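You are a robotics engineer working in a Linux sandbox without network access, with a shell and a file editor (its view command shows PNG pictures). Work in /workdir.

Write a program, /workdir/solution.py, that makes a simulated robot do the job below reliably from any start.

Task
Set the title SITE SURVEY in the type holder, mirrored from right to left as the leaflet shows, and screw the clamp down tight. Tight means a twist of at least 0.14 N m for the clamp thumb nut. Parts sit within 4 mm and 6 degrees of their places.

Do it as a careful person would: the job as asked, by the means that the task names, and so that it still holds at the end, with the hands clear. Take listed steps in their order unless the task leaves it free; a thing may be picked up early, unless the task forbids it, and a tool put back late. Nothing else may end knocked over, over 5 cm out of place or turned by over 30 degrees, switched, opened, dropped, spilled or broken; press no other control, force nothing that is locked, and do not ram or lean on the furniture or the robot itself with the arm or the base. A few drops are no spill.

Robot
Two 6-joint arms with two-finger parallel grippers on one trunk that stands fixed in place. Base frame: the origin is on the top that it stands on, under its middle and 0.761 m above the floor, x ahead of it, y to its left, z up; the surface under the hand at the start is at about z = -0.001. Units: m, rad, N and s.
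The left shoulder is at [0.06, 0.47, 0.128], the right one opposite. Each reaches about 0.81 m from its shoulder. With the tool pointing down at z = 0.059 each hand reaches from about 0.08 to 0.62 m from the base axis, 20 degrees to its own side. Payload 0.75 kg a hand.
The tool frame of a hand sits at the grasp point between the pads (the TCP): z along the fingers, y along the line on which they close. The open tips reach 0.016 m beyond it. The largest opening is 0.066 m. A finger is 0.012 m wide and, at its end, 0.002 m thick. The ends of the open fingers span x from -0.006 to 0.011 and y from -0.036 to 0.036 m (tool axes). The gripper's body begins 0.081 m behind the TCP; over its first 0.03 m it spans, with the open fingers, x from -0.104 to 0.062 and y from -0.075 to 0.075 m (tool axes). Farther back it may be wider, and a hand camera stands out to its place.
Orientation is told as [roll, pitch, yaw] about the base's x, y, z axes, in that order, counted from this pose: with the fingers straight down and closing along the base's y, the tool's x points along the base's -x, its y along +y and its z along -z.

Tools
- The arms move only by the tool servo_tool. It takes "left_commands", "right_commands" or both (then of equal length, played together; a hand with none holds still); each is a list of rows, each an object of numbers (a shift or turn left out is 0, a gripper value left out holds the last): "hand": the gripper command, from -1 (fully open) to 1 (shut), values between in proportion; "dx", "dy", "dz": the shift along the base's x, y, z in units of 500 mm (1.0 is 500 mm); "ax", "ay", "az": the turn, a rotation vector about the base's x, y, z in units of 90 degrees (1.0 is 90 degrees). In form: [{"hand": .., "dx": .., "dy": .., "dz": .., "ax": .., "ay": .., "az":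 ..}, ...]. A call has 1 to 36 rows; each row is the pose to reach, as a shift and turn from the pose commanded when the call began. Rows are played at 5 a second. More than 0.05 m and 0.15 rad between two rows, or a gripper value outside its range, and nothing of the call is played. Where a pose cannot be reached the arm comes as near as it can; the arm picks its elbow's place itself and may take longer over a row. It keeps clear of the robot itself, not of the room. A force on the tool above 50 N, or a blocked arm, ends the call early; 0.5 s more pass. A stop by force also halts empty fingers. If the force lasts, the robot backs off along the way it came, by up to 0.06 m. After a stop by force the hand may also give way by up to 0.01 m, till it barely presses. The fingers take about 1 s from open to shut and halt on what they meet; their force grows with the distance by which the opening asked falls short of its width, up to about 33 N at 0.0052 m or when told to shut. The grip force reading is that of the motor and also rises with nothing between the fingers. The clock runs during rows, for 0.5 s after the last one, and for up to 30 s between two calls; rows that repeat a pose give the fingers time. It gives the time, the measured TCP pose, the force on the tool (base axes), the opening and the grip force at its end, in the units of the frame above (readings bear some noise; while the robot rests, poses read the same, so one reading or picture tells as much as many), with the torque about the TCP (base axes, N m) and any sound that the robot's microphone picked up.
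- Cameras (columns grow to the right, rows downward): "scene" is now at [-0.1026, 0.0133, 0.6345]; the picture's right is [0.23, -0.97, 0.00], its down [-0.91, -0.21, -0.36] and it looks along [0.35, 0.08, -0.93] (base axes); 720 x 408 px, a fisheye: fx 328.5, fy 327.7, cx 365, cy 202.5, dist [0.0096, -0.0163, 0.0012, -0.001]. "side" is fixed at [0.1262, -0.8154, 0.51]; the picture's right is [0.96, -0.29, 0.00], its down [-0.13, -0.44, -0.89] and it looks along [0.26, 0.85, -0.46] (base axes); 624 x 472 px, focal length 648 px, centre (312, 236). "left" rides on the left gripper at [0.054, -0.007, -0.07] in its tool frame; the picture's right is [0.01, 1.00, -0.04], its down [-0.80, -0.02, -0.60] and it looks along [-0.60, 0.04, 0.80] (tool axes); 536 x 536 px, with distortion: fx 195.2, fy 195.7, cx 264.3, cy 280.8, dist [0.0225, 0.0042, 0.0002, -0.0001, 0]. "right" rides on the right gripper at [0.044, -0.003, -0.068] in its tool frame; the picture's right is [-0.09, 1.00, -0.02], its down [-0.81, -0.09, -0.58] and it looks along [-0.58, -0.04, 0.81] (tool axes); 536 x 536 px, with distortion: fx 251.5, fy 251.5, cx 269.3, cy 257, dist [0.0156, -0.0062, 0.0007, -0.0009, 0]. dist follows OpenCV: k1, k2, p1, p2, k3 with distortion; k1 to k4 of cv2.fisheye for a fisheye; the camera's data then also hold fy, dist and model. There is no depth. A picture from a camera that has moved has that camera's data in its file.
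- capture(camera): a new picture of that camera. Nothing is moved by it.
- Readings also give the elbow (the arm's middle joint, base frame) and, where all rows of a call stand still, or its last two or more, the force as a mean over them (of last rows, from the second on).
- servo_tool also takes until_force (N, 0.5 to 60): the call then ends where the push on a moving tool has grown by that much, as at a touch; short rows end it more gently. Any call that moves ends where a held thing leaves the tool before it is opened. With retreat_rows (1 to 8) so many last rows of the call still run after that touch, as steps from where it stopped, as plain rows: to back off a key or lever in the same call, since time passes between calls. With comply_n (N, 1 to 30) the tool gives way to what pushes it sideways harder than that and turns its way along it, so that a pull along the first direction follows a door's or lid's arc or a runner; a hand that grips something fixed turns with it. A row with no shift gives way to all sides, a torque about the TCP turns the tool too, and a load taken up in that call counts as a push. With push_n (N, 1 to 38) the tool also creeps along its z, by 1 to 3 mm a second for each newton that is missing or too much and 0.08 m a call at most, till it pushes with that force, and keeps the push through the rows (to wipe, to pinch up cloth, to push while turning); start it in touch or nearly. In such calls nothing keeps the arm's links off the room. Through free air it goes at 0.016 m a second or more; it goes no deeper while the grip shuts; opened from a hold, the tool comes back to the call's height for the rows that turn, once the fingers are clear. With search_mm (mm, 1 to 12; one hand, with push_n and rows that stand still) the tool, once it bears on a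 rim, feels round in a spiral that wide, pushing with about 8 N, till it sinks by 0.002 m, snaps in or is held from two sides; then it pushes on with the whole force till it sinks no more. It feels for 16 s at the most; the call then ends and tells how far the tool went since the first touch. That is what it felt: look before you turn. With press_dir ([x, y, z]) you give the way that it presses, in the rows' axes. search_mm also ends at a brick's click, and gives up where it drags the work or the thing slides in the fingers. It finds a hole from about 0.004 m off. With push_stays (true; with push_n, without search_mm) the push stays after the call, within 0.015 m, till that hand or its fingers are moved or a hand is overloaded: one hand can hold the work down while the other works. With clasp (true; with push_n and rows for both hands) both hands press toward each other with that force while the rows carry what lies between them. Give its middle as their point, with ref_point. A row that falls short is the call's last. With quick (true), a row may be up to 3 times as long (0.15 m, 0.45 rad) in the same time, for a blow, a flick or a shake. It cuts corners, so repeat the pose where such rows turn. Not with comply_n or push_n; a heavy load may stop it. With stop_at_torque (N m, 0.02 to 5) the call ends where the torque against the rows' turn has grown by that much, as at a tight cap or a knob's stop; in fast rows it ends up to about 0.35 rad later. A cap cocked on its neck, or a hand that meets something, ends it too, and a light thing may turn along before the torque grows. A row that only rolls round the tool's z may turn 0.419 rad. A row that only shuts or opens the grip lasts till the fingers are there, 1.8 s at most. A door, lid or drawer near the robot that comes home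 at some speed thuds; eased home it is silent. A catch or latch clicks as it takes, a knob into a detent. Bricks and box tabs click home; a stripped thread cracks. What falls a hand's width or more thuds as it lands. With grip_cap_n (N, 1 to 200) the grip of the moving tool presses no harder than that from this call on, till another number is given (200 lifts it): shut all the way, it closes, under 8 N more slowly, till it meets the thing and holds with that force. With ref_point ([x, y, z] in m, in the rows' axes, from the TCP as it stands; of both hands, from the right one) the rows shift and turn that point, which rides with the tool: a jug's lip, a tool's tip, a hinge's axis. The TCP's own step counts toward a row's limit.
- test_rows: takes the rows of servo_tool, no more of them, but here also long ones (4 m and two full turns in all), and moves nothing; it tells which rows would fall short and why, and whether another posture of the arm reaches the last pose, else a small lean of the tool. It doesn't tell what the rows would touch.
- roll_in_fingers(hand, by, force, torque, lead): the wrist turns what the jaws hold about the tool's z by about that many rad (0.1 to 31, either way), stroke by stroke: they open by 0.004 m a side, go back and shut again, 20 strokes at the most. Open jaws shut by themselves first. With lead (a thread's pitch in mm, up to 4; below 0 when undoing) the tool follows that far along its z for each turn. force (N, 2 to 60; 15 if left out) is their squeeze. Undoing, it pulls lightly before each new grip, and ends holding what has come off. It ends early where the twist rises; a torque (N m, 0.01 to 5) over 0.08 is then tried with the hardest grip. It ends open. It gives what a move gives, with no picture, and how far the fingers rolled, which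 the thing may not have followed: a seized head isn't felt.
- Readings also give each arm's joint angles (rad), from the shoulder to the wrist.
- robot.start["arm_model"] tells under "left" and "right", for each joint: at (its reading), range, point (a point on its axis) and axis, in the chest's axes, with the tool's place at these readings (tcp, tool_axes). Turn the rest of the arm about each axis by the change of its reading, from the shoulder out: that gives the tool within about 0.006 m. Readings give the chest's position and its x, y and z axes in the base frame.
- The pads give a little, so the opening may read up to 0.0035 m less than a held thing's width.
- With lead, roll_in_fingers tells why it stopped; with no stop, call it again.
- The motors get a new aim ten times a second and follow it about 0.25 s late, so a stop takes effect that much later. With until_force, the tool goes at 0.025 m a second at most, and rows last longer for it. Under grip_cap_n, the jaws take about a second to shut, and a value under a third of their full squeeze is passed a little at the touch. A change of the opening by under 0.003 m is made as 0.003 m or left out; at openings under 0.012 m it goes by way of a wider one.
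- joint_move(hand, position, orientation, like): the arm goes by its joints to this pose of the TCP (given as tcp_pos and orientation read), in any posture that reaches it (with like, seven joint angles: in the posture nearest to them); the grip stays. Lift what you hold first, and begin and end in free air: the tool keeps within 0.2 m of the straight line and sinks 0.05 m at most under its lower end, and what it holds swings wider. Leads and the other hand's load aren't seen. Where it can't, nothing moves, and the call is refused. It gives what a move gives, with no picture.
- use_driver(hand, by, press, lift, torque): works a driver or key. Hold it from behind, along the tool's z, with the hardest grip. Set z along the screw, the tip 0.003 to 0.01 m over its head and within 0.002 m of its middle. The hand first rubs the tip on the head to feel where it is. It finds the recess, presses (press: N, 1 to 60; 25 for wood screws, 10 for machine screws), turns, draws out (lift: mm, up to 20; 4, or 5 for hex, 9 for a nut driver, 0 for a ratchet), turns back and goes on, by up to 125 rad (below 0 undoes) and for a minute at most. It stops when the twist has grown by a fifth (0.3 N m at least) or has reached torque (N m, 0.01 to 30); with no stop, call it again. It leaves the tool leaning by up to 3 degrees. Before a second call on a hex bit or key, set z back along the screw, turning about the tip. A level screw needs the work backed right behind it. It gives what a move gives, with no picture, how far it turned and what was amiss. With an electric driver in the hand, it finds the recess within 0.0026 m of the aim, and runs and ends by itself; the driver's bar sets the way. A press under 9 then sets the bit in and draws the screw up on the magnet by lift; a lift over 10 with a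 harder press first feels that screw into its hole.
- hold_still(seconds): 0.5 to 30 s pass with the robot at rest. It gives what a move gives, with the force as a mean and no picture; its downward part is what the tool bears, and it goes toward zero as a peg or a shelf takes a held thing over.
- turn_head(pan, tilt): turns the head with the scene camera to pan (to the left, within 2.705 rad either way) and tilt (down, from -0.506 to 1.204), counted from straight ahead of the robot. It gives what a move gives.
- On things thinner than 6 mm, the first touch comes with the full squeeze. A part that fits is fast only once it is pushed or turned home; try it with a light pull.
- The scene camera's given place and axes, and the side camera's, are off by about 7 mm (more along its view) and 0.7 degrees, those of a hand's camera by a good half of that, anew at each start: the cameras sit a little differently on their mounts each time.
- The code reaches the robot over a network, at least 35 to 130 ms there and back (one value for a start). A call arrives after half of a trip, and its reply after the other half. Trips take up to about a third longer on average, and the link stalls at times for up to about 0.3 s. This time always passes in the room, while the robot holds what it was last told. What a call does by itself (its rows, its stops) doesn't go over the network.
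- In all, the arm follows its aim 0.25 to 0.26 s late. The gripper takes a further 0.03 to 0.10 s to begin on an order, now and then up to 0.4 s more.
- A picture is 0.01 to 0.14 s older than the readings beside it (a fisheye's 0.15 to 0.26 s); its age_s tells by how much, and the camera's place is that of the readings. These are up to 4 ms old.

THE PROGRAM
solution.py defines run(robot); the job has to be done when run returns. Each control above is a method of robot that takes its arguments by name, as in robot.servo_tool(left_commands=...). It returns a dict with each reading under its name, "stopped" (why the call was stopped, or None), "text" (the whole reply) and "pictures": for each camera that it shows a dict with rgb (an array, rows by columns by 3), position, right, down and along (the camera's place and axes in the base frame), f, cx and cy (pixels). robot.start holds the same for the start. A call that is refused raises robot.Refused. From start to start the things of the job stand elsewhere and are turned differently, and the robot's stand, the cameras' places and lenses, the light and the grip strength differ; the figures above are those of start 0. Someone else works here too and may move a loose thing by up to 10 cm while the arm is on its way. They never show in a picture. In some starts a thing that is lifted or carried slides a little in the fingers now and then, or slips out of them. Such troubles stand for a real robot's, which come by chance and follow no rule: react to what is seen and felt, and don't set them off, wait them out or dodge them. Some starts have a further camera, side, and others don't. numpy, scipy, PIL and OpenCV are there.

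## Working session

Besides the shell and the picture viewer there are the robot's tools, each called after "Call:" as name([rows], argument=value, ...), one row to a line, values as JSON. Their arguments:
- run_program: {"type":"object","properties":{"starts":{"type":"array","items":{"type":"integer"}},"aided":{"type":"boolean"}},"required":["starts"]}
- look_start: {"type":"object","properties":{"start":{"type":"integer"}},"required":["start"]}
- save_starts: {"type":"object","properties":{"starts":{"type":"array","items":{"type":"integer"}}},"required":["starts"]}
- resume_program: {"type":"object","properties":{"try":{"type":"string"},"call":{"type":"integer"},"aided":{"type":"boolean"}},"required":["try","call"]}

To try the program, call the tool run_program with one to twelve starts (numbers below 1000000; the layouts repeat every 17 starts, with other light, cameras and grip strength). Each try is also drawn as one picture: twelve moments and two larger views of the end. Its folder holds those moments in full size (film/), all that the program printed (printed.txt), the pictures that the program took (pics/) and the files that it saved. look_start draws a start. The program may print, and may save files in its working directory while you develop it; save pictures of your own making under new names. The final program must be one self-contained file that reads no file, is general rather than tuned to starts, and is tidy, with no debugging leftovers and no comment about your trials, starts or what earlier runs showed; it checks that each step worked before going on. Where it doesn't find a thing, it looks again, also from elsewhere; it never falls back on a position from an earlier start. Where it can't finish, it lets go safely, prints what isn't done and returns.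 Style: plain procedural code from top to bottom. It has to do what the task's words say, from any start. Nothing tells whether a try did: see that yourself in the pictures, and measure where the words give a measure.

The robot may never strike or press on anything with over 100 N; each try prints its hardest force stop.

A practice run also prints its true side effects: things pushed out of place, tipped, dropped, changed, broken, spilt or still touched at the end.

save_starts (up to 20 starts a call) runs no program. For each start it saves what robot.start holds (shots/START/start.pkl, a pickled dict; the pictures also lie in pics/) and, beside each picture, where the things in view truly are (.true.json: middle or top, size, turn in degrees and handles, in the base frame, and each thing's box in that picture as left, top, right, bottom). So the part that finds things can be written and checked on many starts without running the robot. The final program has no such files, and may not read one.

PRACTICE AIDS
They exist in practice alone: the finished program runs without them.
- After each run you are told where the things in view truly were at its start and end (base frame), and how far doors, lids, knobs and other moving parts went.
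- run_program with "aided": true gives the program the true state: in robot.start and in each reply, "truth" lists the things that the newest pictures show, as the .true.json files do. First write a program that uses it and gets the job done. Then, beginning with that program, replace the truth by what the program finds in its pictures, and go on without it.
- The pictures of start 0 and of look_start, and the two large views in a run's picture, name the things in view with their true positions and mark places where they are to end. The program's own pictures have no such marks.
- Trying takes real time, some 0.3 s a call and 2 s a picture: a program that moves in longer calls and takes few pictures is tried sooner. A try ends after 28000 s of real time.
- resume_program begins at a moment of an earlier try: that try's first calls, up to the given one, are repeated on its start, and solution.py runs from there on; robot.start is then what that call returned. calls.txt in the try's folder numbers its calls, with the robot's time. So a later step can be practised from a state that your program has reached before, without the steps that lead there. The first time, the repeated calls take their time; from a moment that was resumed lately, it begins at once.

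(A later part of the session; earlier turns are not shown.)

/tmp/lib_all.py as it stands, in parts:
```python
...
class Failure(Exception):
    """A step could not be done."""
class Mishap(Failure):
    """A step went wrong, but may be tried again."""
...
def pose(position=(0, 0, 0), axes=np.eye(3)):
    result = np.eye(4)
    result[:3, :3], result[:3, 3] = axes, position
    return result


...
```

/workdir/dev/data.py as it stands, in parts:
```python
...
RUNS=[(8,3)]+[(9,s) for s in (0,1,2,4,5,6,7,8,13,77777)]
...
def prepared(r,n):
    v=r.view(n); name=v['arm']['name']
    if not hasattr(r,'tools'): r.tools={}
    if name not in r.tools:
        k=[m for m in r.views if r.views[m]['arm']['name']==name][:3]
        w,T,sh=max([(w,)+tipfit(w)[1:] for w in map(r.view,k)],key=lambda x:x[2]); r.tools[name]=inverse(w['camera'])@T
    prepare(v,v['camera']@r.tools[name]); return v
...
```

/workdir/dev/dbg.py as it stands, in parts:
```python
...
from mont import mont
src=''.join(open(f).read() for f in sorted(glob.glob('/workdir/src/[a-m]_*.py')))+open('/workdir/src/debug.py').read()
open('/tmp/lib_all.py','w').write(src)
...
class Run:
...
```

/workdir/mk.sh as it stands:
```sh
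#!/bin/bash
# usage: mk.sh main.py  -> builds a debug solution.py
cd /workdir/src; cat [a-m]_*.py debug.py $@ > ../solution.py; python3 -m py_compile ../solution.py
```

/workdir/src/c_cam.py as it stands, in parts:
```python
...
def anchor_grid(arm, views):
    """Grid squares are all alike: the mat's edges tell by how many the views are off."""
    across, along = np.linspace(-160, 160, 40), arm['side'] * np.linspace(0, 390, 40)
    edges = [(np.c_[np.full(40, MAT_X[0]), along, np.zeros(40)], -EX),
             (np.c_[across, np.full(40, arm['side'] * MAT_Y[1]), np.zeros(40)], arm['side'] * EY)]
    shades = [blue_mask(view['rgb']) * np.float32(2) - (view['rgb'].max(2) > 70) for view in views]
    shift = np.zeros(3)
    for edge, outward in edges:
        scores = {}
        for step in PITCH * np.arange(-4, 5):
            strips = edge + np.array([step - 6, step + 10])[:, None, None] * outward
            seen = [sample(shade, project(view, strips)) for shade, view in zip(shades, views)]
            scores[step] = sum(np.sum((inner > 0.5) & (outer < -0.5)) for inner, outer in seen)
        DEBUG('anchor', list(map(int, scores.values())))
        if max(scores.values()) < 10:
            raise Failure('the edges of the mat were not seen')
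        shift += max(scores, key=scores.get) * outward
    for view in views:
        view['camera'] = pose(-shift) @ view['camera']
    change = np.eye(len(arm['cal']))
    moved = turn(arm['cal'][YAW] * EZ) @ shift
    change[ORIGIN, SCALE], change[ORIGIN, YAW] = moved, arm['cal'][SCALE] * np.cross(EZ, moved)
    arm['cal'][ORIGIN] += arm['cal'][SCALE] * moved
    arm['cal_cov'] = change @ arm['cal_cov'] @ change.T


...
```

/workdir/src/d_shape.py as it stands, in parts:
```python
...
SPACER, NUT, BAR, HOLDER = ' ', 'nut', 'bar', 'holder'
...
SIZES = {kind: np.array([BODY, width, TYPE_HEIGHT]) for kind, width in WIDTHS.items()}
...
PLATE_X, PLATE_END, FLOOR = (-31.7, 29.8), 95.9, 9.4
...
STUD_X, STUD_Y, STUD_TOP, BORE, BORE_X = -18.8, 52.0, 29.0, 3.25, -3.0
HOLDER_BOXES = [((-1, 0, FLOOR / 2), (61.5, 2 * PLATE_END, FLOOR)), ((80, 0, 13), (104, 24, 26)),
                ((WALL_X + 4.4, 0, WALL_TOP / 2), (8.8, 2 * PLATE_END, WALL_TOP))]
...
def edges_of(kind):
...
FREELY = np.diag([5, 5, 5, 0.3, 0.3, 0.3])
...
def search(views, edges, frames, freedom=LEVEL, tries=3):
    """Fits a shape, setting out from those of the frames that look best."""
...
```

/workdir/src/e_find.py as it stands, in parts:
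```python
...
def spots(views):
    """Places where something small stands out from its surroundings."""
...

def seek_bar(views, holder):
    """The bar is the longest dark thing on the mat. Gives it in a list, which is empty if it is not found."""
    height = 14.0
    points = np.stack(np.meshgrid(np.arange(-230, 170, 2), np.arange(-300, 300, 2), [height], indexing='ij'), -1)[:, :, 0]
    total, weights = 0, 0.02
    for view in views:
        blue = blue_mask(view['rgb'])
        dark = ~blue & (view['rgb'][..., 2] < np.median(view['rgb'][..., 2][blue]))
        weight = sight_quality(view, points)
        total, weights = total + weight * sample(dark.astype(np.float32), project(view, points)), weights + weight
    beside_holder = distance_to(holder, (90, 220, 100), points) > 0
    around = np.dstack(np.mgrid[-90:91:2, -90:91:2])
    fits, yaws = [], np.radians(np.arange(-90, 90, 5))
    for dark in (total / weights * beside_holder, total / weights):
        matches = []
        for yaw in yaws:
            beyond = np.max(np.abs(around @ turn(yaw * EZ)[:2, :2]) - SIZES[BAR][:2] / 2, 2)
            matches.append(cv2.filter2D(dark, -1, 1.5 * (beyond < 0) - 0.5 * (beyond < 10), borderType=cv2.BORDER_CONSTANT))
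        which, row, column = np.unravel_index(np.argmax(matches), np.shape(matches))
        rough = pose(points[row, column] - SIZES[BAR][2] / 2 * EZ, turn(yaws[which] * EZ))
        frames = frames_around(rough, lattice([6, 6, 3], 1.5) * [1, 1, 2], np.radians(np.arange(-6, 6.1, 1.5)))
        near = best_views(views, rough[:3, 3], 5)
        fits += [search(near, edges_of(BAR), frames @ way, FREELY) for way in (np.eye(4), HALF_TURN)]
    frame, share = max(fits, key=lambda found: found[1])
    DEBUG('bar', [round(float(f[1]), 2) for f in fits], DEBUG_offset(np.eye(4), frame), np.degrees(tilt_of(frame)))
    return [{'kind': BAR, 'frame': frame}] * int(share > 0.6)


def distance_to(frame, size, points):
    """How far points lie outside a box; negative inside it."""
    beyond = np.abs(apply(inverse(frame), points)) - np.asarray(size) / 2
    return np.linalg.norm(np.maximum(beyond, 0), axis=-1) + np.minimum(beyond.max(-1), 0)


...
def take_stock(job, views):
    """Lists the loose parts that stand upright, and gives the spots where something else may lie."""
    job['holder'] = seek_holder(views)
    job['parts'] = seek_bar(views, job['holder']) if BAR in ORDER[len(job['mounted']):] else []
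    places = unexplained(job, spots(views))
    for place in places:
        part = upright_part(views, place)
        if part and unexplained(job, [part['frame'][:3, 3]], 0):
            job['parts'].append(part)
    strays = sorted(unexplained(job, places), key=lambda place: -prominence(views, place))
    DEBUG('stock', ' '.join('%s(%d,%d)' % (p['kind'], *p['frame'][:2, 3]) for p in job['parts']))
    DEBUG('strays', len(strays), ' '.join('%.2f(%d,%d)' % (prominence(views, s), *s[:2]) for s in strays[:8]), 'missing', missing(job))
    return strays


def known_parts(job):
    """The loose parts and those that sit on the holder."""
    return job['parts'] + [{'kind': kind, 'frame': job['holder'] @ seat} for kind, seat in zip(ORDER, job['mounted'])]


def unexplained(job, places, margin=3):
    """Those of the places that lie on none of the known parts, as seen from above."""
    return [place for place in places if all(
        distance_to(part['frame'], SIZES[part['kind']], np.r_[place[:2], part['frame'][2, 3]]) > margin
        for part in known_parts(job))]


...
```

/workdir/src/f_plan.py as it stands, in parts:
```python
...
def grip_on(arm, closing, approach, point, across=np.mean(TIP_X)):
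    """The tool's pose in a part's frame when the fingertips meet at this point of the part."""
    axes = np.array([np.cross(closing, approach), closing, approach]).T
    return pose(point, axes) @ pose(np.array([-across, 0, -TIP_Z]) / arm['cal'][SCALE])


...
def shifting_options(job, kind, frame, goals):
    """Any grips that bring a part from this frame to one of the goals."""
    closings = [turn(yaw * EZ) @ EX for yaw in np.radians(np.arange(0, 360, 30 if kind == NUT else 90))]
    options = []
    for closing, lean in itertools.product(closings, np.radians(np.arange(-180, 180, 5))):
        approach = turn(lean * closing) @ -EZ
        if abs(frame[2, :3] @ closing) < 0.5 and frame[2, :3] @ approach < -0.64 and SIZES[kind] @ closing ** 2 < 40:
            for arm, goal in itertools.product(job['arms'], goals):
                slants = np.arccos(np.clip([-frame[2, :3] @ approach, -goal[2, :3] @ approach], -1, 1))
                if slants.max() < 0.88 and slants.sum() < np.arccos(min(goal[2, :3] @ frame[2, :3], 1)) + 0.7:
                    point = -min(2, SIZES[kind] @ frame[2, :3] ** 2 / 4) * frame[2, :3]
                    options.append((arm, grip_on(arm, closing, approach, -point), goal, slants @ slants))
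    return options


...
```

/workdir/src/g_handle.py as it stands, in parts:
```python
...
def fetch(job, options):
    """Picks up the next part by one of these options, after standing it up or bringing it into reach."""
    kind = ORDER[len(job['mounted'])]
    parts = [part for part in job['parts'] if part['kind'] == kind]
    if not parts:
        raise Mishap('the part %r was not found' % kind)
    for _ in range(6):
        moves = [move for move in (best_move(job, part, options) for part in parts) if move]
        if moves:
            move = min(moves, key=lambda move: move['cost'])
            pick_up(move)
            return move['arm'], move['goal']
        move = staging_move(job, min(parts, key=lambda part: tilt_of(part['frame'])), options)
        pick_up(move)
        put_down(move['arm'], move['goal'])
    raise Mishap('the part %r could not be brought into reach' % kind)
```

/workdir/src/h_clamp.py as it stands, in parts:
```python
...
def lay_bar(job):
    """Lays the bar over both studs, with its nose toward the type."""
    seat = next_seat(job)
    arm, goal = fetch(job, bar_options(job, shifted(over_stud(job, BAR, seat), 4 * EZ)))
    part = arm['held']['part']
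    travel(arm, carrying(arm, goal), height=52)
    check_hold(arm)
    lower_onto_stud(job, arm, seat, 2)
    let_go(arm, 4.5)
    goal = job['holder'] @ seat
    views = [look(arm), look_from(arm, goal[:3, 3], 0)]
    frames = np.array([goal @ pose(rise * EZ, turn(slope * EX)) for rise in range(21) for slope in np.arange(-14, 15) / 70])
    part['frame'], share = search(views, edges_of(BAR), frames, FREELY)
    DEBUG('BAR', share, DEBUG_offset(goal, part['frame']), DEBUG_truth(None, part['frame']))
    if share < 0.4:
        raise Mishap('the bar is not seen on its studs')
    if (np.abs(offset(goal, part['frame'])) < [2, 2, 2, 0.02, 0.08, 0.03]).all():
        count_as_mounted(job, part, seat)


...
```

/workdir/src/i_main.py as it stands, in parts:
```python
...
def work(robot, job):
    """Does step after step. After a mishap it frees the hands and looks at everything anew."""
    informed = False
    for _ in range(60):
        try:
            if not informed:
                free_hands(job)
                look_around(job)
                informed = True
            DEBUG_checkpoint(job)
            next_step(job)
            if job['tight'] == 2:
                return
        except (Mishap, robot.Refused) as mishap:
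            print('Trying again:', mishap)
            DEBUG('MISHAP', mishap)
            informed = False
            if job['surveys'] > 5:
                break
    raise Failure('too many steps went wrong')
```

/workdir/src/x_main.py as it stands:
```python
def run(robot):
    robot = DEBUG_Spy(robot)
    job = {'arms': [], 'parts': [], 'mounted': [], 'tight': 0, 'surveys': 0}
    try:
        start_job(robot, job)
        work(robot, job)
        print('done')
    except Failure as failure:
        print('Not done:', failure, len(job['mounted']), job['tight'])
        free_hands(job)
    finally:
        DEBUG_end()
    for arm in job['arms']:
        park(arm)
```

```bash
cd /workdir && python3 - <<'E'
def sub(p,a,b):
    p='/workdir/src/'+p; s=open(p).read(); assert a in s,(p,a); open(p,'w').write(s.replace(a,b))
sub('c_cam.py',"raise Failure('the edges","raise Mishap('the edges")
sub('d_shape.py',"((80, 0, 13), (104, 24, 26))","((83, 0, 13), (98, 24, 26))")
sub('f_plan.py',"""                    point = -min(2, SIZES[kind] @ frame[2, :3] ** 2 / 4) * frame[2, :3]
                    options.append((arm, grip_on(arm, closing, approach, -point), goal, slants @ slants))""","""                    point = 2.3 * slants[0] * frame[2, :3]
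                    options.append((arm, grip_on(arm, closing, approach, point), goal, slants @ slants))""")
sub('g_handle.py',"""    if not parts:
        raise""","""    parts = [part for part in parts if over_holder(job, part['frame'][:3, 3])] or parts
    if not parts:
        raise""")
sub('e_find.py',"""        if part and unexplained(job, [part['frame'][:3, 3]], 0):""","""        if part and unexplained(job, [part['frame'][:3, 3]], 0) and not over_holder(job, part['frame'][:3, 3]):""")
sub('e_find.py',"def known_parts","""def over_holder(job, place):
    return distance_to(job['holder'], (np.ptp(PLATE_X) + 6, 2 * PLATE_END + 6, 200), place) < 0


def known_parts""")
E
cat > sub.py <<'E'
def sub(p,a,b):
    p='/workdir/src/'+p; s=open(p).read(); assert s.count(a)==1,(p,a,s.count(a)); open(p,'w').write(s.replace(a,b))
def func(p,name,text):
    """replace a whole top-level function"""
    import re
    p='/workdir/src/'+p; s=open(p).read(); a=s.index('def %s('%name); m=re.search(r'\n\n\n',s[a:]); b=a+m.start() if m else len(s.rstrip())
    open(p,'w').write(s[:a]+text.strip('\n')+s[b:])
E
cd dev; cat > t22.py <<'E'
from data import *
for run,s in RUNS:
    r=Run(run,s); V=[prepared(r,n) for n in r.views if r.views[n].get('survey')]
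    if len(V)<12: continue
    job={'mounted':[]}; t=time.time(); print('==',s); take_stock(job,V); print(time.time()-t)
E
python3 t22.py | cut -c1-230
```

```text
== 3
[0 0] holder 0.916 [ 0. -0.  0.  0.  0. -0.]
[0 0] bar [0.52, 0.79, 0.52, 0.79] [-100.     7.3   10.3    1.9   -0.   171.7] 1.279
[0 0] stock bar(-100,7) R(-193,-237) S(-191,-57) U(-142,277) I(-101,211) E(-86,148) T(-48,126) L(-44,-274) nut(-44,-135) nut(-39,331) V(51,-147) S(93,-122) A(94,-165)  (99,235) E(100,-346)
[0 0] strays 37 0.63(42,-10) 0.60(68,0) 0.58(-194,98) 0.44(-116,40) 0.34(40,18) 0.34(10,100) 0.32(-176,126) 0.29(-176,76) missing ['Y']
4.8467934131622314
== 0
[0 0] holder 0.929 [-0.  -0.2  0.   0.   0.  -0. ]
[0 0] bar [0.51, 0.8, 0.51, 0.8] [-114.1   -4.7   10.2    1.8   -0.   177.5] 1.17
[0 0] stock bar(-114,-4) E(-152,84)  (-151,187) V(-136,236) S(-132,-200) nut(-96,268) U(-65,-20) L(-44,-274) Y(-27,219) S(-15,-308) I(-11,139) E(52,-168) nut(59,-339) T(70,243) A(94,-165) R(103,-202)
[0 0] strays 41 0.52(68,0) 0.39(40,-12) 0.29(-130,64) 0.26(88,0) 0.25(-36,36) 0.22(-88,-4) 0.22(-160,382) 0.18(18,-92) missing []
5.042198657989502
== 2
[0 0] holder 0.853 [-0.  -0.1  0.   0.   0.   0. ]
[0 0] bar [0.79, 0.51, 0.79, 0.51] [-108.     0.    10.1   -0.1    1.3   -0. ] 1.296
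[0 0] stock bar(-108,0) E(-168,-178)  (-149,170) S(-143,-117) S(-146,57) nut(-73,-343) Y(-72,316) nut(-63,130) L(-45,-274) V(-37,327) E(9,-180) I(22,148) R(40,-316) A(95,-165) T(120,206)
[0 0] strays 31 0.67(-178,-28) 0.52(68,0) 0.49(-230,-332) 0.39(-38,-16) 0.38(-170,-110) 0.35(100,-2) 0.32(-38,24) 0.25(-128,-22) missing ['U']
3.9219982624053955
== 4
[0 0] holder 0.832 [-0.  -0.1  0.   0.   0.   0. ]
[0 0] bar [0.54, 0.82, 0.54, 0.82] [-107.8    0.1   10.     0.9    0.  -180. ] 0.591
[0 0] stock bar(-107,0) U(-203,-90) S(-149,-4) T(-135,114) R(-108,-104) S(-74,-210) Y(-74,305) nut(-70,-103) E(-45,-370) L(-46,-275) V(12,358) I(31,128)  (80,195) A(94,-165) nut(119,273)
[0 0] strays 33 0.52(-196,58) 0.50(64,0) 0.33(-134,14) 0.32(-174,-240) 0.27(-132,-24) 0.22(20,92) 0.22(-178,80) 0.22(-166,338) missing ['E']
4.141336917877197
== 5
[0 0] holder 0.932 [ 0. -0.  0.  0.  0. -0.]
[0 0] bar [0.55, 0.84, 0.55, 0.84] [-102.2   -4.2   10.2    2.1   -0.1  174.4] 1.41
[0 0] stock bar(-102,-4)  (-189,218) nut(-148,15) E(-127,124) R(-112,-276) T(-111,173) Y(-73,272) S(-72,-226) L(-44,-275) I(-51,29) U(-24,300) nut(21,331) E(71,117) A(94,-165) V(92,186) S(119,-270)
[0 0] strays 32 0.43(-218,-376) 0.37(-38,-30) 0.35(24,88) 0.34(-38,-8) 0.30(-124,8) 0.26(84,0) 0.25(-176,200) 0.21(-28,86) missing []
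3.941096544265747
== 7
[0 0] holder 0.896 [ 0.1 -0.1  0.   0.   0.  -0. ]
[0 0] bar [0.83, 0.54, 0.83, 0.54] [-114.5    5.1    9.9    0.     0.4  -18. ] 0.435
[0 0] stock bar(-114,5) E(-200,-149) nut(-199,113) I(-183,-33) nut(-133,145) S(-89,-106) V(-57,324) L(-44,-274) R(-37,-334) U(-30,-178) T(8,329) Y(42,266) E(76,-295) S(90,-214) A(94,-165)  (124,215)
[0 0] strays 42 0.48(66,-2) 0.44(38,12) 0.38(-104,-34) 0.38(-38,-20) 0.35(-34,80) 0.35(-176,-12) 0.34(40,-10) 0.29(-132,22) missing []
5.91092324256897
== 8
[0 0] holder 0.882 [-0. -0.  0.  0.  0.  0.]
[0 0] bar [0.77, 0.52, 0.77, 0.52] [-107.     4.7   10.7    0.     3.9    1.3] 3.892
[0 0] stock bar(-107,4)  (-196,150) I(-161,-39) nut(-159,-168) V(-155,298) T(-148,-4) S(-121,-212) E(-95,177) L(-45,-275) nut(-34,-307) Y(-27,-130) E(20,-358) U(36,328) R(43,-286) S(95,-245) A(95,-164)
[0 0] strays 44 0.55(68,0) 0.43(-164,372) 0.39(40,-12) 0.30(-34,-74) 0.29(-174,-80) 0.28(-134,18) 0.27(2,100) 0.24(-134,-30) missing []
5.03241753578186
== 77777
[0 0] holder 0.911 [ 0. -0.  0.  0.  0. -0.]
[0 0] bar [0.85, 0.58, 0.85, 0.58] [-108.     0.     9.8   -0.     0.8    0. ] 0.838
[0 0] stock bar(-108,0) E(-168,-178)  (-149,170) S(-146,57) S(-143,-117) nut(-73,-343) Y(-72,316) nut(-63,130) L(-44,-274) V(-37,327) E(10,-180) I(22,148) R(40,-316) A(95,-165) T(120,206)
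[0 0] strays 29 0.85(-194,-20) 0.48(68,0) 0.30(-134,34) 0.27(-132,-14) 0.25(-164,380) 0.22(-38,34) 0.22(-22,402) 0.19(-236,-332) missing ['U']
3.8235390186309814
```

```bash
cd /workdir && python3 - <<'E'
from sub import *
sub('e_find.py',"frames @ way, FREELY) for way","frames @ way, sloping(rough)) for way")
sub('e_find.py',"def seek_bar",'''def sloping(bar):
    """The freedom of the bar, which may lie with one end higher but doesn't roll."""
    return np.vstack([FREELY[[0, 1, 2, 5]], np.r_[0, 0, 0, 0.1 * bar[:3, 0]]])


def seek_bar''')
sub('h_clamp.py',"search(views, edges_of(BAR), frames, FREELY)","search(views, edges_of(BAR), frames, sloping(goal))")
sub('e_find.py',"    places = unexplained(job, spots(views))","    places = [place for place in unexplained(job, spots(views)) if distance_to(pose(HANDLE[0]), HANDLE[1], place) > 4]")
sub('d_shape.py',"""HOLDER_BOXES = [((-1, 0, FLOOR / 2), (61.5, 2 * PLATE_END, FLOOR)), ((83, 0, 13), (98, 24, 26)),""","""HANDLE = (83, 0, 13), (98, 24, 26)
HOLDER_BOXES = [((-1, 0, FLOOR / 2), (61.5, 2 * PLATE_END, FLOOR)), HANDLE,""")
sub('i_main.py',"job['surveys'] > 5","job['surveys'] > 5 or 'not found' in str(mishap)")
E
./mk.sh x_main.py
```

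```text
(no output)
```

Call:
run_program(starts=[0,1,2,3,4,13], aided=true)

```text
start 0: the program ran to its end; ended at 501 s after 407 calls; force stops 0; side effects: none; picture: runs/019_start0/film.png
truly, at the start (base frame, m): brass s letter middle [0.383, -0.282, 0.016], turned 154.0 degrees; brass i letter middle [0.362, 0.159, 0.016], turned 36.0 degrees; brass t letter middle [0.437, 0.267, 0.016], turned 73.0 degrees; brass e letter middle [0.226, 0.098, 0.016], turned -64.0 degrees; word spacer middle [0.221, 0.199, 0.014], turned 101.0 degrees; brass s letter middle [0.261, -0.182, 0.016], turned -6.0 degrees; brass u letter middle [0.317, -0.001, 0.016], turned 112.0 degrees; brass r letter middle [0.494, -0.171, 0.016], turned -120.0 degrees; brass v letter middle [0.233, 0.249, 0.016], turned -53.0 degrees; brass e letter middle [0.442, -0.14, 0.016], turned -171.0 degrees; brass y letter middle [0.342, 0.238, 0.016], turned -144.0 degrees; type clamp bar middle [0.269, 0.012, 0.015], turned 91.0 degrees; clamp thumb nut middle [0.271, 0.282, 0.015], turned 47.0 degrees; clamp thumb nut middle [0.458, -0.309, 0.015], turned -178.0 degrees; type holder middle [0.429, 0.025, 0.019], turned -87.0 degrees; type job board middle [0.381, 0.023, 0.005], turned -87.0 degrees
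truly, at the end (base frame, m): brass s letter middle [0.392, 0.012, 0.026], turned 93.0 degrees; brass i letter middle [0.395, -0.039, 0.026], turned -87.0 degrees; brass t letter middle [0.394, -0.027, 0.026], turned -87.0 degrees; brass e letter middle [0.389, 0.078, 0.026], turned -87.0 degrees; word spacer middle [0.392, 0.0, 0.024], turned -87.0 degrees; brass s letter middle [0.395, -0.051, 0.026], turned -87.0 degrees; brass u letter middle [0.391, 0.029, 0.026], turned -87.0 degrees; brass r letter middle [0.39, 0.045, 0.026], turned -87.0 degrees; brass v letter middle [0.389, 0.062, 0.026], turned -87.0 degrees; brass e letter middle [0.393, -0.012, 0.026], turned -87.0 degrees; brass y letter middle [0.388, 0.093, 0.026], turned -87.0 degrees; type clamp bar middle [0.366, 0.021, 0.019], turned -87.0 degrees; clamp thumb nut middle [0.271, 0.282, 0.015], turned 47.0 degrees; clamp thumb nut middle [0.458, -0.309, 0.015], turned -178.0 degrees; appendix page stack edge middle [0.308, 0.522, 0.0], turned to 0.0 degrees (shut 0.0, open 40.0); summary sheet middle [0.356, -0.534, -0.001], its own corners [[0.259, -0.681, -0.001], [0.474, -0.666, -0.001], [0.454, -0.387, -0.001], [0.239, -0.403, -0.001]], 100% lying open
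truly, parts that move: appendix page stack edge turns from 0 (shut) to 40 (open) degrees: 0 at the start, 0 to 0 on the way, 0 at the end; appendix page stack middle turns from 0 (shut) to 40 (open) degrees: -0 at the start, -0 to -0 on the way, -0 at the end
Trying again: the part 'E' is no longer where it was
Trying again: the bar is not seen on its studs
Trying again: the part 'bar' was not found
Not done: too many steps went wrong 11 0

start 1: the program ran to its end; ended at 346 s after 241 calls; force stops 0; side effects: none; picture: runs/019_start1/film.png
truly, at the start (base frame, m): brass s letter middle [0.301, -0.046, 0.01], turned -5.0 degrees; brass i letter middle [0.327, 0.42, 0.01], turned -29.0 degrees; brass t letter middle [0.146, 0.308, 0.004], turned -34.0 degrees; brass e letter middle [0.212, -0.058, 0.01], turned -82.0 degrees; word spacer middle [0.449, 0.232, 0.008], turned 152.0 degrees; brass s letter middle [0.322, -0.221, 0.01], turned -95.0 degrees; brass u letter middle [0.213, 0.199, 0.01], turned -127.0 degrees; brass r letter middle [0.159, 0.137, 0.004], turned -77.0 degrees; brass v letter middle [0.331, 0.238, 0.01], turned -131.0 degrees; brass e letter middle [0.196, -0.003, 0.01], turned 159.0 degrees; brass y letter middle [0.195, 0.283, 0.01], turned -61.0 degrees; type clamp bar middle [0.246, 0.085, 0.008], turned 82.0 degrees; clamp thumb nut middle [0.374, 0.392, 0.008], turned -17.0 degrees; clamp thumb nut middle [0.416, -0.183, 0.008], turned 91.0 degrees; type holder middle [0.385, 0.093, 0.013], turned -89.0 degrees; type job board middle [0.339, 0.092, -0.001], turned -89.0 degrees
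truly, at the end (base frame, m): brass s letter middle [0.351, 0.022, 0.019], turned -89.0 degrees; brass i letter middle [0.351, 0.033, 0.019], turned 91.0 degrees; brass t letter middle [0.35, 0.045, 0.019], turned -89.0 degrees; brass e letter middle [0.212, -0.058, 0.01], turned -82.0 degrees; word spacer middle [0.35, 0.07, 0.017], turned -89.0 degrees; brass s letter middle [0.322, -0.221, 0.01], turned -95.0 degrees; brass u letter middle [0.213, 0.199, 0.01], turned -127.0 degrees; brass r letter middle [0.159, 0.137, 0.004], turned -77.0 degrees; brass v letter middle [0.331, 0.237, 0.01], turned -131.0 degrees; brass e letter middle [0.35, 0.058, 0.019], turned -89.0 degrees; brass y letter middle [0.195, 0.283, 0.01], turned -61.0 degrees; type clamp bar middle [0.247, 0.085, 0.008], turned 82.0 degrees; clamp thumb nut middle [0.374, 0.392, 0.008], turned -17.0 degrees; clamp thumb nut middle [0.416, -0.183, 0.008], turned 91.0 degrees; cover letter middle [0.295, -0.465, -0.006], its own corners [[0.189, -0.606, -0.006], [0.405, -0.603, -0.006], [0.4, -0.324, -0.006], [0.184, -0.327, -0.006]], 100% lying open; summary sheet middle [0.294, -0.464, -0.006], its own corners [[0.191, -0.607, -0.006], [0.406, -0.6, -0.006], [0.397, -0.321, -0.006], [0.181, -0.328, -0.006]], 100% lying open
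truly, parts that move: appendix page stack edge turns from 0 (shut) to 40 (open) degrees: 0 at the start, 0 to 0 on the way, 0 at the end; appendix page stack middle turns from 0 (shut) to 40 (open) degrees: -0 at the start, -0 to -0 on the way, -0 at the end
Trying again: the part ' ' is no longer where it was
Trying again: the part ' ' was not found
Not done: too many steps went wrong 4 0

start 2: the program ran to its end; ended at 543 s after 373 calls; force stops 0; side effects: none; picture: runs/019_start2/film.png
truly, at the start (base frame, m): brass s letter middle [0.253, 0.007, 0.01], turned 5.0 degrees; brass i letter middle [0.416, 0.092, 0.01], turned -137.0 degrees; brass t letter middle [0.51, 0.145, 0.01], turned 89.0 degrees; brass e letter middle [0.4, -0.223, 0.01], turned 21.0 degrees; word spacer middle [0.252, 0.115, 0.008], turned -134.0 degrees; brass s letter middle [0.254, -0.161, 0.01], turned 45.0 degrees; brass u letter middle [0.219, -0.071, 0.007], turned 65.0 degrees; brass r letter middle [0.427, -0.353, 0.01], turned -37.0 degrees; brass v letter middle [0.362, 0.263, 0.01], turned 58.0 degrees; brass e letter middle [0.229, -0.219, 0.01], turned 129.0 degrees; brass y letter middle [0.327, 0.253, 0.01], turned -152.0 degrees; type clamp bar middle [0.289, -0.049, 0.008], turned -91.0 degrees; clamp thumb nut middle [0.333, 0.075, 0.008], turned 121.0 degrees; clamp thumb nut middle [0.318, -0.378, 0.008], turned 75.0 degrees; type holder middle [0.439, -0.051, 0.013], turned -91.0 degrees; type job board middle [0.393, -0.05, -0.001], turned -91.0 degrees
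truly, at the end (base frame, m): brass s letter middle [0.402, -0.122, 0.019], turned -90.0 degrees; brass i letter middle [0.402, -0.111, 0.019], turned -90.0 degrees; brass t letter middle [0.402, -0.099, 0.019], turned -90.0 degrees; brass e letter middle [0.4, -0.223, 0.01], turned 21.0 degrees; word spacer middle [0.396, -0.067, 0.02], turned 95.0 degrees; brass s letter middle [0.254, -0.161, 0.01], turned 45.0 degrees; brass u letter middle [0.219, -0.071, 0.007], turned 65.0 degrees; brass r letter middle [0.427, -0.353, 0.01], turned -37.0 degrees; brass v letter middle [0.362, 0.263, 0.01], turned 58.0 degrees; brass e letter middle [0.402, -0.085, 0.019], turned -90.0 degrees; brass y letter middle [0.328, 0.253, 0.01], turned -152.0 degrees; type clamp bar middle [0.29, -0.049, 0.008], turned -91.0 degrees; clamp thumb nut middle [0.334, 0.075, 0.008], turned 121.0 degrees; clamp thumb nut middle [0.318, -0.378, 0.008], turned 75.0 degrees; brass l letter middle [0.346, -0.313, 0.009], turned -91.0 degrees; summary sheet middle [0.33, -0.605, -0.007], its own corners [[0.222, -0.744, -0.007], [0.438, -0.744, -0.006], [0.437, -0.465, -0.007], [0.221, -0.465, -0.007]], 100% lying open
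truly, parts that move: appendix page stack edge turns from 0 (shut) to 40 (open) degrees: 0 at the start, 0 to 0 on the way, 0 at the end
Trying again: the fingers did not close on the part 'S'
Trying again: the part ' ' is no longer where it was
Trying again: the part ' ' was not found
Not done: too many steps went wrong 4 0

start 3: the program ran to its end; ended at 520 s after 378 calls; force stops 0; side effects: none; picture: runs/019_start3/film.png
truly, at the start (base frame, m): brass s letter middle [0.202, -0.015, 0.011], turned -175.0 degrees; brass i letter middle [0.306, 0.242, 0.017], turned -41.0 degrees; brass t letter middle [0.352, 0.156, 0.017], turned -77.0 degrees; brass e letter middle [0.316, 0.18, 0.017], turned -54.0 degrees; word spacer middle [0.503, 0.254, 0.014], turned -131.0 degrees; brass s letter middle [0.476, -0.095, 0.017], turned -5.0 degrees; brass u letter middle [0.269, 0.308, 0.017], turned -174.0 degrees; brass r letter middle [0.19, -0.19, 0.011], turned 95.0 degrees; brass v letter middle [0.433, -0.116, 0.017], turned 176.0 degrees; brass e letter middle [0.47, -0.312, 0.017], turned 6.0 degrees; brass y letter middle [0.208, 0.135, 0.01], turned -72.0 degrees; type clamp bar middle [0.295, 0.043, 0.015], turned 78.0 degrees; clamp thumb nut middle [0.373, 0.355, 0.015], turned 128.0 degrees; clamp thumb nut middle [0.34, -0.099, 0.015], turned -91.0 degrees; type holder middle [0.439, 0.028, 0.019], turned -93.0 degrees; type job board middle [0.392, 0.03, 0.005], turned -93.0 degrees
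truly, at the end (base frame, m): brass s letter middle [0.399, -0.044, 0.026], turned 87.0 degrees; brass i letter middle [0.4, -0.033, 0.026], turned 87.0 degrees; brass t letter middle [0.4, -0.021, 0.026], turned -93.0 degrees; brass e letter middle [0.407, 0.082, 0.026], turned -93.0 degrees; word spacer middle [0.402, 0.005, 0.024], turned 87.0 degrees; brass s letter middle [0.402, 0.018, 0.026], turned 87.0 degrees; brass u letter middle [0.404, 0.033, 0.026], turned -93.0 degrees; brass r letter middle [0.404, 0.05, 0.026], turned -93.0 degrees; brass v letter middle [0.406, 0.067, 0.026], turned -93.0 degrees; brass e letter middle [0.401, -0.006, 0.026], turned -93.0 degrees; brass y letter middle [0.208, 0.135, 0.01], turned -72.0 degrees; type clamp bar middle [0.296, 0.042, 0.015], turned 78.0 degrees; clamp thumb nut middle [0.374, 0.354, 0.015], turned 128.0 degrees; clamp thumb nut middle [0.341, -0.1, 0.015], turned -91.0 degrees; cover letter middle [0.305, -0.521, 0.0], its own corners [[0.189, -0.654, 0.0], [0.405, -0.667, 0.0], [0.421, -0.389, 0.0], [0.206, -0.376, 0.0]], 100% lying open; summary sheet middle [0.304, -0.52, 0.0], its own corners [[0.19, -0.655, 0.0], [0.406, -0.664, 0.0], [0.418, -0.386, 0.0], [0.202, -0.377, -0.001]], 100% lying open
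truly, parts that move: appendix page stack edge turns from 0 (shut) to 40 (open) degrees: 0 at the start, 0 to 0 on the way, 0 at the end
Trying again: the part 'Y' was not found
Not done: too many steps went wrong 10 0

start 4: the program ran to its end; ended at 199 s after 152 calls; force stops 0; side effects: none; picture: runs/019_start4/film.png
truly, at the start (base frame, m): brass s letter middle [0.242, -0.059, 0.007], turned -88.0 degrees; brass i letter middle [0.411, 0.062, 0.007], turned 36.0 degrees; brass t letter middle [0.258, 0.051, 0.007], turned -46.0 degrees; brass e letter middle [0.201, -0.001, 0.001], turned -167.0 degrees; word spacer middle [0.457, 0.123, 0.005], turned -143.0 degrees; brass s letter middle [0.31, -0.251, 0.007], turned 20.0 degrees; brass u letter middle [0.192, -0.138, 0.001], turned -78.0 degrees; brass r letter middle [0.28, -0.152, 0.007], turned 174.0 degrees; brass v letter middle [0.396, 0.274, 0.007], turned 100.0 degrees; brass e letter middle [0.335, -0.398, 0.007], turned 174.0 degrees; brass y letter middle [0.316, 0.226, 0.007], turned 32.0 degrees; type clamp bar middle [0.281, -0.055, 0.005], turned 89.0 degrees; clamp thumb nut middle [0.494, 0.195, 0.005], turned -127.0 degrees; clamp thumb nut middle [0.315, -0.152, 0.005], turned 128.0 degrees; type holder middle [0.426, -0.057, 0.009], turned -91.0 degrees; type job board middle [0.381, -0.056, -0.004], turned -91.0 degrees
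truly, at the end (base frame, m): brass s letter middle [0.39, -0.126, 0.016], turned -90.0 degrees; brass i letter middle [0.39, -0.115, 0.016], turned -90.0 degrees; brass t letter middle [0.39, -0.103, 0.016], turned -90.0 degrees; brass e letter middle [0.39, -0.089, 0.016], turned -90.0 degrees; word spacer middle [0.457, 0.123, 0.005], turned -143.0 degrees; brass s letter middle [0.31, -0.251, 0.007], turned 20.0 degrees; brass u letter middle [0.192, -0.138, 0.001], turned -78.0 degrees; brass r letter middle [0.28, -0.152, 0.007], turned 174.0 degrees; brass v letter middle [0.396, 0.274, 0.007], turned 100.0 degrees; brass e letter middle [0.335, -0.399, 0.007], turned 174.0 degrees; brass y letter middle [0.316, 0.226, 0.007], turned 32.0 degrees; type clamp bar middle [0.281, -0.055, 0.005], turned 89.0 degrees; clamp thumb nut middle [0.494, 0.195, 0.005], turned -127.0 degrees; clamp thumb nut middle [0.315, -0.152, 0.005], turned 128.0 degrees; appendix page stack edge middle [0.245, 0.471, -0.008], turned to 0.0 degrees (shut 0.0, open 40.0); appendix page stack middle middle [0.289, 0.506, -0.008], turned to 0.0 degrees (shut 0.0, open 40.0)
truly, parts that move: appendix page stack edge turns from 0 (shut) to 40 (open) degrees: 0 at the start, 0 to 0 on the way, 0 at the end; appendix page stack middle turns from 0 (shut) to 40 (open) degrees: 0 at the start, 0 to 0 on the way, 0 at the end
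Trying again: the part ' ' was not found
Not done: too many steps went wrong 4 0

start 13: the program ran to its end; ended at 129 s after 84 calls; force stops 0; side effects: none; picture: runs/019_start13/film.png
truly, at the start (base frame, m): brass s letter middle [0.281, -0.222, 0.017], turned 106.0 degrees; brass i letter middle [0.181, 0.251, 0.004], turned 105.0 degrees; brass t letter middle [0.212, 0.078, 0.017], turned -73.0 degrees; brass e letter middle [0.282, -0.151, 0.017], turned 124.0 degrees; word spacer middle [0.456, 0.251, 0.015], turned -160.0 degrees; brass s letter middle [0.454, -0.242, 0.017], turned 14.0 degrees; brass u letter middle [0.361, 0.339, 0.017], turned 157.0 degrees; brass r letter middle [0.265, -0.101, 0.017], turned -129.0 degrees; brass v letter middle [0.382, -0.104, 0.017], turned -4.0 degrees; brass e letter middle [0.322, -0.272, 0.017], turned -33.0 degrees; brass y letter middle [0.345, 0.236, 0.017], turned 119.0 degrees; type clamp bar middle [0.266, 0.027, 0.016], turned 96.0 degrees; clamp thumb nut middle [0.262, 0.144, 0.016], turned -80.0 degrees; clamp thumb nut middle [0.184, -0.125, 0.01], turned 171.0 degrees; type holder middle [0.415, 0.045, 0.02], turned -89.0 degrees; type job board middle [0.367, 0.044, 0.006], turned -89.0 degrees
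truly, at the end (base frame, m): brass s letter middle [0.379, -0.029, 0.027], turned 92.0 degrees; brass i letter middle [0.181, 0.251, 0.004], turned 105.0 degrees; brass t letter middle [0.212, 0.078, 0.017], turned -73.0 degrees; brass e letter middle [0.282, -0.151, 0.017], turned 124.0 degrees; word spacer middle [0.456, 0.251, 0.015], turned -160.0 degrees; brass s letter middle [0.454, -0.242, 0.017], turned 14.0 degrees; brass u letter middle [0.361, 0.339, 0.017], turned 157.0 degrees; brass r letter middle [0.265, -0.101, 0.017], turned -129.0 degrees; brass v letter middle [0.382, -0.104, 0.017], turned -4.0 degrees; brass e letter middle [0.322, -0.272, 0.017], turned -33.0 degrees; brass y letter middle [0.345, 0.236, 0.017], turned 119.0 degrees; type clamp bar middle [0.266, 0.027, 0.016], turned 96.0 degrees; clamp thumb nut middle [0.262, 0.144, 0.016], turned -80.0 degrees; clamp thumb nut middle [0.184, -0.125, 0.01], turned 171.0 degrees; cover letter middle [0.325, -0.513, 0.001], its own corners [[0.22, -0.655, 0.0], [0.436, -0.65, 0.001], [0.43, -0.372, 0.001], [0.214, -0.376, 0.0]], 100% lying open; summary sheet middle [0.324, -0.512, 0.0], its own corners [[0.222, -0.656, 0.0], [0.438, -0.647, 0.0], [0.427, -0.369, 0.0], [0.211, -0.377, 0.0]], 100% lying open
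truly, parts that move: appendix page stack edge turns from 0 (shut) to 40 (open) degrees: 0 at the start, 0 to 0 on the way, 0 at the end
Trying again: the part 'I' was not found
Not done: too many steps went wrong 1 0
```

```bash
cd /workdir; for s in 0 1 2 3 4 13; do echo == $s; W=170 ./lg 19 $s 'SET\|MISHAP\|BAR\|packed\|\] bar\|missing'; done
```

```text
== 0
[12 34] bar [0.51, 0.8, 0.51, 0.8] [-114 -4.7 10.1 0 0 177.6] 0.007
[12 34] strays 32 0.27(-36,36) 0.25(-132,12) 0.24(-162,382) 0.21(-88,-2) 0.20(-40,-12) 0.17(18,-92) 0.14(16,96) 0.13(-14,398) missing []
[19 66] SET 'S' 0.788 [-0.4 0.2 0.4 -0.4 -1.2 -0.2] y -74.665 TRUE s [-0.8 0.1 -0.1] yaw 0 tilt 0
[26 106] SET 'I' 0.794 [-1.2 0.1 0.5 -0.1 2.5 -0.2] y -62.576 TRUE i [1.8 -0.3 -0.2] yaw 0 tilt 0
[33 141] SET 'T' 0.836 [-0.1 -0.2 0.4 -0.3 -0.1 -0.7] y -50.368 TRUE t [0.2 -0.4 -0.1] yaw 0 tilt 0
[34 148] MISHAP the part 'E' is no longer where it was
[46 179] bar [0.49, 0.81, 0.49, 0.81] [-114 -4.8 10.1 0 0.1 177.5] 0.077
[46 179] strays 29 0.39(22,88) 0.29(-28,-70) 0.26(-138,-36) 0.26(-162,318) 0.24(-48,400) 0.23(-36,32) 0.19(-92,-8) 0.17(-24,90) missing []
[53 215] SET 'E' 0.79 [-0.7 0.4 0.6 -0.9 0 0.7] y -35.292 TRUE e [-0.4 -0.4 -0.3] yaw 0 tilt 0
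[60 248] SET ' ' 0.719 [-1.4 0.5 0.2 -0.2 1.9 0.2] y -22.742 TRUE word spacer [0.7 0.5 0.3] yaw 0 tilt 0
[67 284] SET 'S' 0.798 [-0.3 -0.2 0.6 0 -0.3 -0.3] y -10.139 TRUE s [-0.1 -0.3 -0.3] yaw 179 tilt 0
[74 320] SET 'U' 0.821 [-0.3 0.1 0.5 -0.4 -0.1 -1.7] y 5.98 TRUE u [-0.3 0.3 -0.2] yaw 0 tilt 0
[81 352] SET 'R' 0.796 [-0.6 -0.1 0.5 -0.5 -1 0.1] y 22.577 TRUE r [0 -0.3 -0.2] yaw 0 tilt 0
[88 380] SET 'V' 0.859 [-0.6 -0.1 0.8 0 0.4 -0.5] y 39.713 TRUE v [-0.6 0 -0.5] yaw 0 tilt 0
[95 404] SET 'E' 0.876 [-0.5 0.5 0.7 -0.4 0.4 -0.6] y 56.026 TRUE e [-1 0 -0.5] yaw 0 tilt 0
[100 418] packed 1.126 [-1.4 -0.4 11.6 0.4 0 -0.2]
[102 430] SET 'Y' 0.824 [0.1 -0.5 0.3 1.1 -1 0.3] y 71.225 TRUE y [-1 -0.1 -0.] yaw 0 tilt 0
[110 458] BAR 0.383 [-0.4 0.3 0.3 -8.3 -0.1 1.3] TRUE type clamp bar [0.6 -1.1 0.5] yaw 0 tilt 0
[110 458] MISHAP the bar is not seen on its studs
[122 490] bar [0.39, 0.41, 0.41, 0.38] [86 -5.6 5 2.3 2.4 87.5] 3.055
[122 490] strays 34 0.65(-22,-92) 0.56(-20,90) 0.46(-112,-32) 0.39(-40,-50) 0.34(-110,38) 0.32(-40,54) 0.29(-38,-12) 0.24(-162,380) missing ['bar']
[122 490] MISHAP the part 'bar' was not found
== 1
[12 36] bar [0.56, 0.84, 0.56, 0.84] [-100.6 -5.3 10.1 0 -0.1 170.9] 0.04
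[12 36] strays 26 0.48(-116,36) 0.33(-38,20) 0.26(26,88) 0.24(-184,292) 0.21(24,-88) 0.19(-162,370) 0.19(-244,318) 0.19(-178,32) missing []
[19 87] SET 'S' 0.84 [-0.1 2.1 0.4 0.6 -1.3 -0.8] y -72.819 TRUE s [-1.3 -0.3 0.2] yaw -1 tilt 0
[26 113] SET 'S' 0.819 [0 0.7 0.4 0.4 -1.2 0.2] y -74.194 TRUE s [-0.3 -0.1 0.2] yaw 0 tilt 0
[33 143] SET 'I' 0.787 [0.2 -0.3 0.2 0 -0.9 -0.8] y -62.52 TRUE i [-1.4 0.2 0.4] yaw 179 tilt 0
[40 182] SET 'T' 0.827 [0.4 0.1 0.2 0.1 -2.3 -0.3] y -50.039 TRUE t [-1.3 -0.5 0.4] yaw 0 tilt 0
[47 209] SET 'E' 0.789 [-0.1 -0.2 0.5 -0.7 -0.5 -0.3] y -35.55 TRUE e [-0.6 0.1 0.1] yaw 0 tilt 0
[54 239] SET ' ' 0.608 [-0.9 0.1 1.7 0.1 0.3 -0.7] y -23.31 TRUE word spacer [0.4 -0.2 -1.] yaw 0 tilt 0
[55 244] MISHAP the part ' ' is no longer where it was
[67 281] bar [0.56, 0.84, 0.56, 0.84] [-100.5 -5.2 10.1 0 -0.1 170.9] 0.034
[67 281] strays 28 0.46(-172,-118) 0.36(-184,292) 0.34(-168,402) 0.26(20,92) 0.24(-170,-296) 0.23(-22,-88) 0.20(-254,320) 0.19(-178,32) missing [' ']
[77 335] MISHAP the part ' ' was not found
== 2
[12 34] bar [0.79, 0.52, 0.79, 0.52] [-108 0 9.9 -0.1 0 -0.] 0.092
[12 34] strays 28 0.77(-176,-28) 0.49(-230,-332) 0.39(-38,-18) 0.36(-170,-112) 0.34(-38,24) 0.21(22,92) 0.19(-164,382) 0.19(-132,400) missing ['U']
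[24 108] MISHAP the fingers did not close on the part 'S'
[36 144] bar [0.82, 0.55, 0.82, 0.55] [-108 0 10.1 0 0 0.] 0.001
[36 144] strays 26 0.66(-178,-28) 0.35(88,-164) 0.32(-136,32) 0.29(-166,380) 0.28(-234,-332) 0.24(-164,342) 0.23(-134,48) 0.22(-38,26) missing ['U']
[53 220] SET 'S' 0.793 [0 0.4 0.4 -0.9 -0.4 -0.7] y -74.462 TRUE s [-0.6 -0.7 -0.5] yaw 0 tilt 0
[66 286] SET 'I' 0.782 [0.1 -0.4 0.3 -1.2 -2.2 -0.] y -62.899 TRUE i [-0.8 -0.5 -0.4] yaw 0 tilt 0
[79 347] SET 'T' 0.774 [-0.1 0 0.4 -0.7 -1 -0.4] y -50.484 TRUE t [-0.7 -0.3 -0.5] yaw 0 tilt 0
[86 375] SET 'E' 0.802 [0 0 0.6 -0.9 -1.2 -0.4] y -35.762 TRUE e [-1 -0.4 -0.7] yaw 0 tilt 0
[93 414] SET ' ' 0.661 [-0.3 3 1.1 0.2 -1.2 2.1] y -20.651 TRUE word spacer [-0.7 -0.8 -1.1] yaw 181 tilt 0
[100 439] SET ' ' 0.46 [-0.7 0.3 2.3 -0.5 0.5 0.3] y -23.33 TRUE word spacer [-6.7 6 0.9] yaw 185 tilt 75
[101 444] MISHAP the part ' ' is no longer where it was
[113 478] bar [0.79, 0.52, 0.79, 0.52] [-108.1 0 9.7 0 0 0.] 0.013
[113 478] strays 26 0.67(-178,-28) 0.53(-228,-336) 0.46(4,-20) 0.32(26,86) 0.27(-128,-24) 0.23(-20,-400) 0.22(-30,-78) 0.20(-164,380) missing [' ', 'U']
[123 530] MISHAP the part ' ' was not found
== 3
[12 34] bar [0.51, 0.8, 0.51, 0.8] [-99.9 7.3 10.2 0 0.1 171.7] 0.034
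[12 34] strays 37 0.58(-194,98) 0.44(-116,40) 0.35(40,18) 0.31(10,100) 0.30(-176,126) 0.29(-122,8) 0.29(-176,76) 0.28(-124,-24) missing ['Y']
[29 124] SET 'S' 0.828 [-0.2 0.2 0.5 -0.1 -1 -0.7] y -74.66 TRUE s [-1.2 0.3 -0.] yaw 179 tilt 0
[36 157] SET 'I' 0.82 [0 0 0.4 -0.1 -0.5 -0.4] y -62.641 TRUE i [-0.4 0.5 0.2] yaw 180 tilt 0
[43 192] SET 'T' 0.871 [0.2 -0.1 0.4 -0.3 -1.6 -0.7] y -50.324 TRUE t [-1.2 0.5 0.2] yaw 0 tilt 0
[50 223] SET 'E' 0.867 [-0.4 2.1 0.6 -0.2 0.2 -0.4] y -33.566 TRUE e [-0.4 0.2 -0.] yaw 0 tilt 0
[57 259] SET 'E' 0.809 [-0.3 0.3 0.5 -0.3 -0.2 -0.4] y -35.371 TRUE e [-0.4 0 0.1] yaw 0 tilt 0
[64 292] SET ' ' 0.64 [0.6 -0.2 -0.2 -0.7 -1.1 0.3] y -23.519 TRUE word spacer [-0.9 0.5 0.9] yaw 180 tilt 0
[71 325] SET 'S' 0.814 [-0.5 0.5 0.6 -0.2 -0.5 -0.6] y -10.194 TRUE s [-0.5 -0.1 -0.] yaw 180 tilt 0
[78 356] SET 'U' 0.812 [-0.1 -0.2 0.6 -0.1 -0.4 -1.3] y 5.603 TRUE u [0.3 0.4 -0.] yaw 0 tilt 0
[85 395] SET 'R' 0.806 [-0.4 0.8 0.6 -0.8 -0.8 -0.7] y 23.088 TRUE r [-0.4 0.4 -0.] yaw 0 tilt 0
[98 467] SET 'V' 0.844 [-0.4 2.5 0.7 0 -1 0.1] y 42.871 TRUE v [-0.5 0.2 -0.2] yaw 0 tilt 0
[105 492] SET 'V' 0.819 [-0.1 -0.8 0.6 0 -0.5 -0.7] y 39.568 TRUE v [0.4 0.5 -0.1] yaw 0 tilt 0
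[112 514] SET 'E' 0.861 [-0.4 0.2 0.7 -0.2 0.6 -0.4] y 55.586 TRUE e [0.9 -0.1 -0.2] yaw 0 tilt 0
[112 514] MISHAP the part 'Y' was not found
== 4
[12 34] bar [0.54, 0.82, 0.54, 0.82] [-107.9 0 10 0 0.1 -180.] 0.063
[12 34] strays 34 0.34(-174,-244) 0.32(-134,16) 0.30(-134,-24) 0.24(-176,38) 0.24(-166,338) 0.22(20,92) 0.22(-176,-286) 0.17(-178,78) missing [' ']
[29 106] SET 'S' 0.81 [-0.2 0.2 0.5 -0.6 -1.7 -0.1] y -74.686 TRUE s [-0.3 -0.9 0.2] yaw 0 tilt 0
[36 138] SET 'I' 0.784 [-0.4 0.1 0.4 -0.3 -0.7 -0.5] y -62.612 TRUE i [-0.3 0 0.3] yaw 0 tilt 0
[43 164] SET 'T' 0.785 [-0.2 -0.1 0.5 -0.1 -0.8 -0.2] y -50.296 TRUE t [-0.5 -0.5 0.1] yaw 0 tilt 0
[50 191] SET 'E' 0.827 [-0.5 0.3 0.6 -0.4 -1.3 0.1] y -35.335 TRUE e [-0.4 -0.3 0.1] yaw 0 tilt 0
[50 191] MISHAP the part ' ' was not found
== 13
[12 34] bar [0.51, 0.78, 0.51, 0.78] [-103.6 -14.2 10.4 0 0.3 -175.6] 0.19
[12 34] strays 36 1.23(-184,214) 0.31(-38,-30) 0.30(-38,26) 0.25(-220,-408) 0.24(-176,-144) 0.23(-132,16) 0.20(14,100) 0.19(-30,-86) missing ['I']
[29 121] SET 'S' 0.846 [-0.1 0.2 0.3 -0.9 -0.6 0.] y -74.711 TRUE s [-0.3 0.2 0.] yaw 180 tilt 0
[29 121] MISHAP the part 'I' was not found
```

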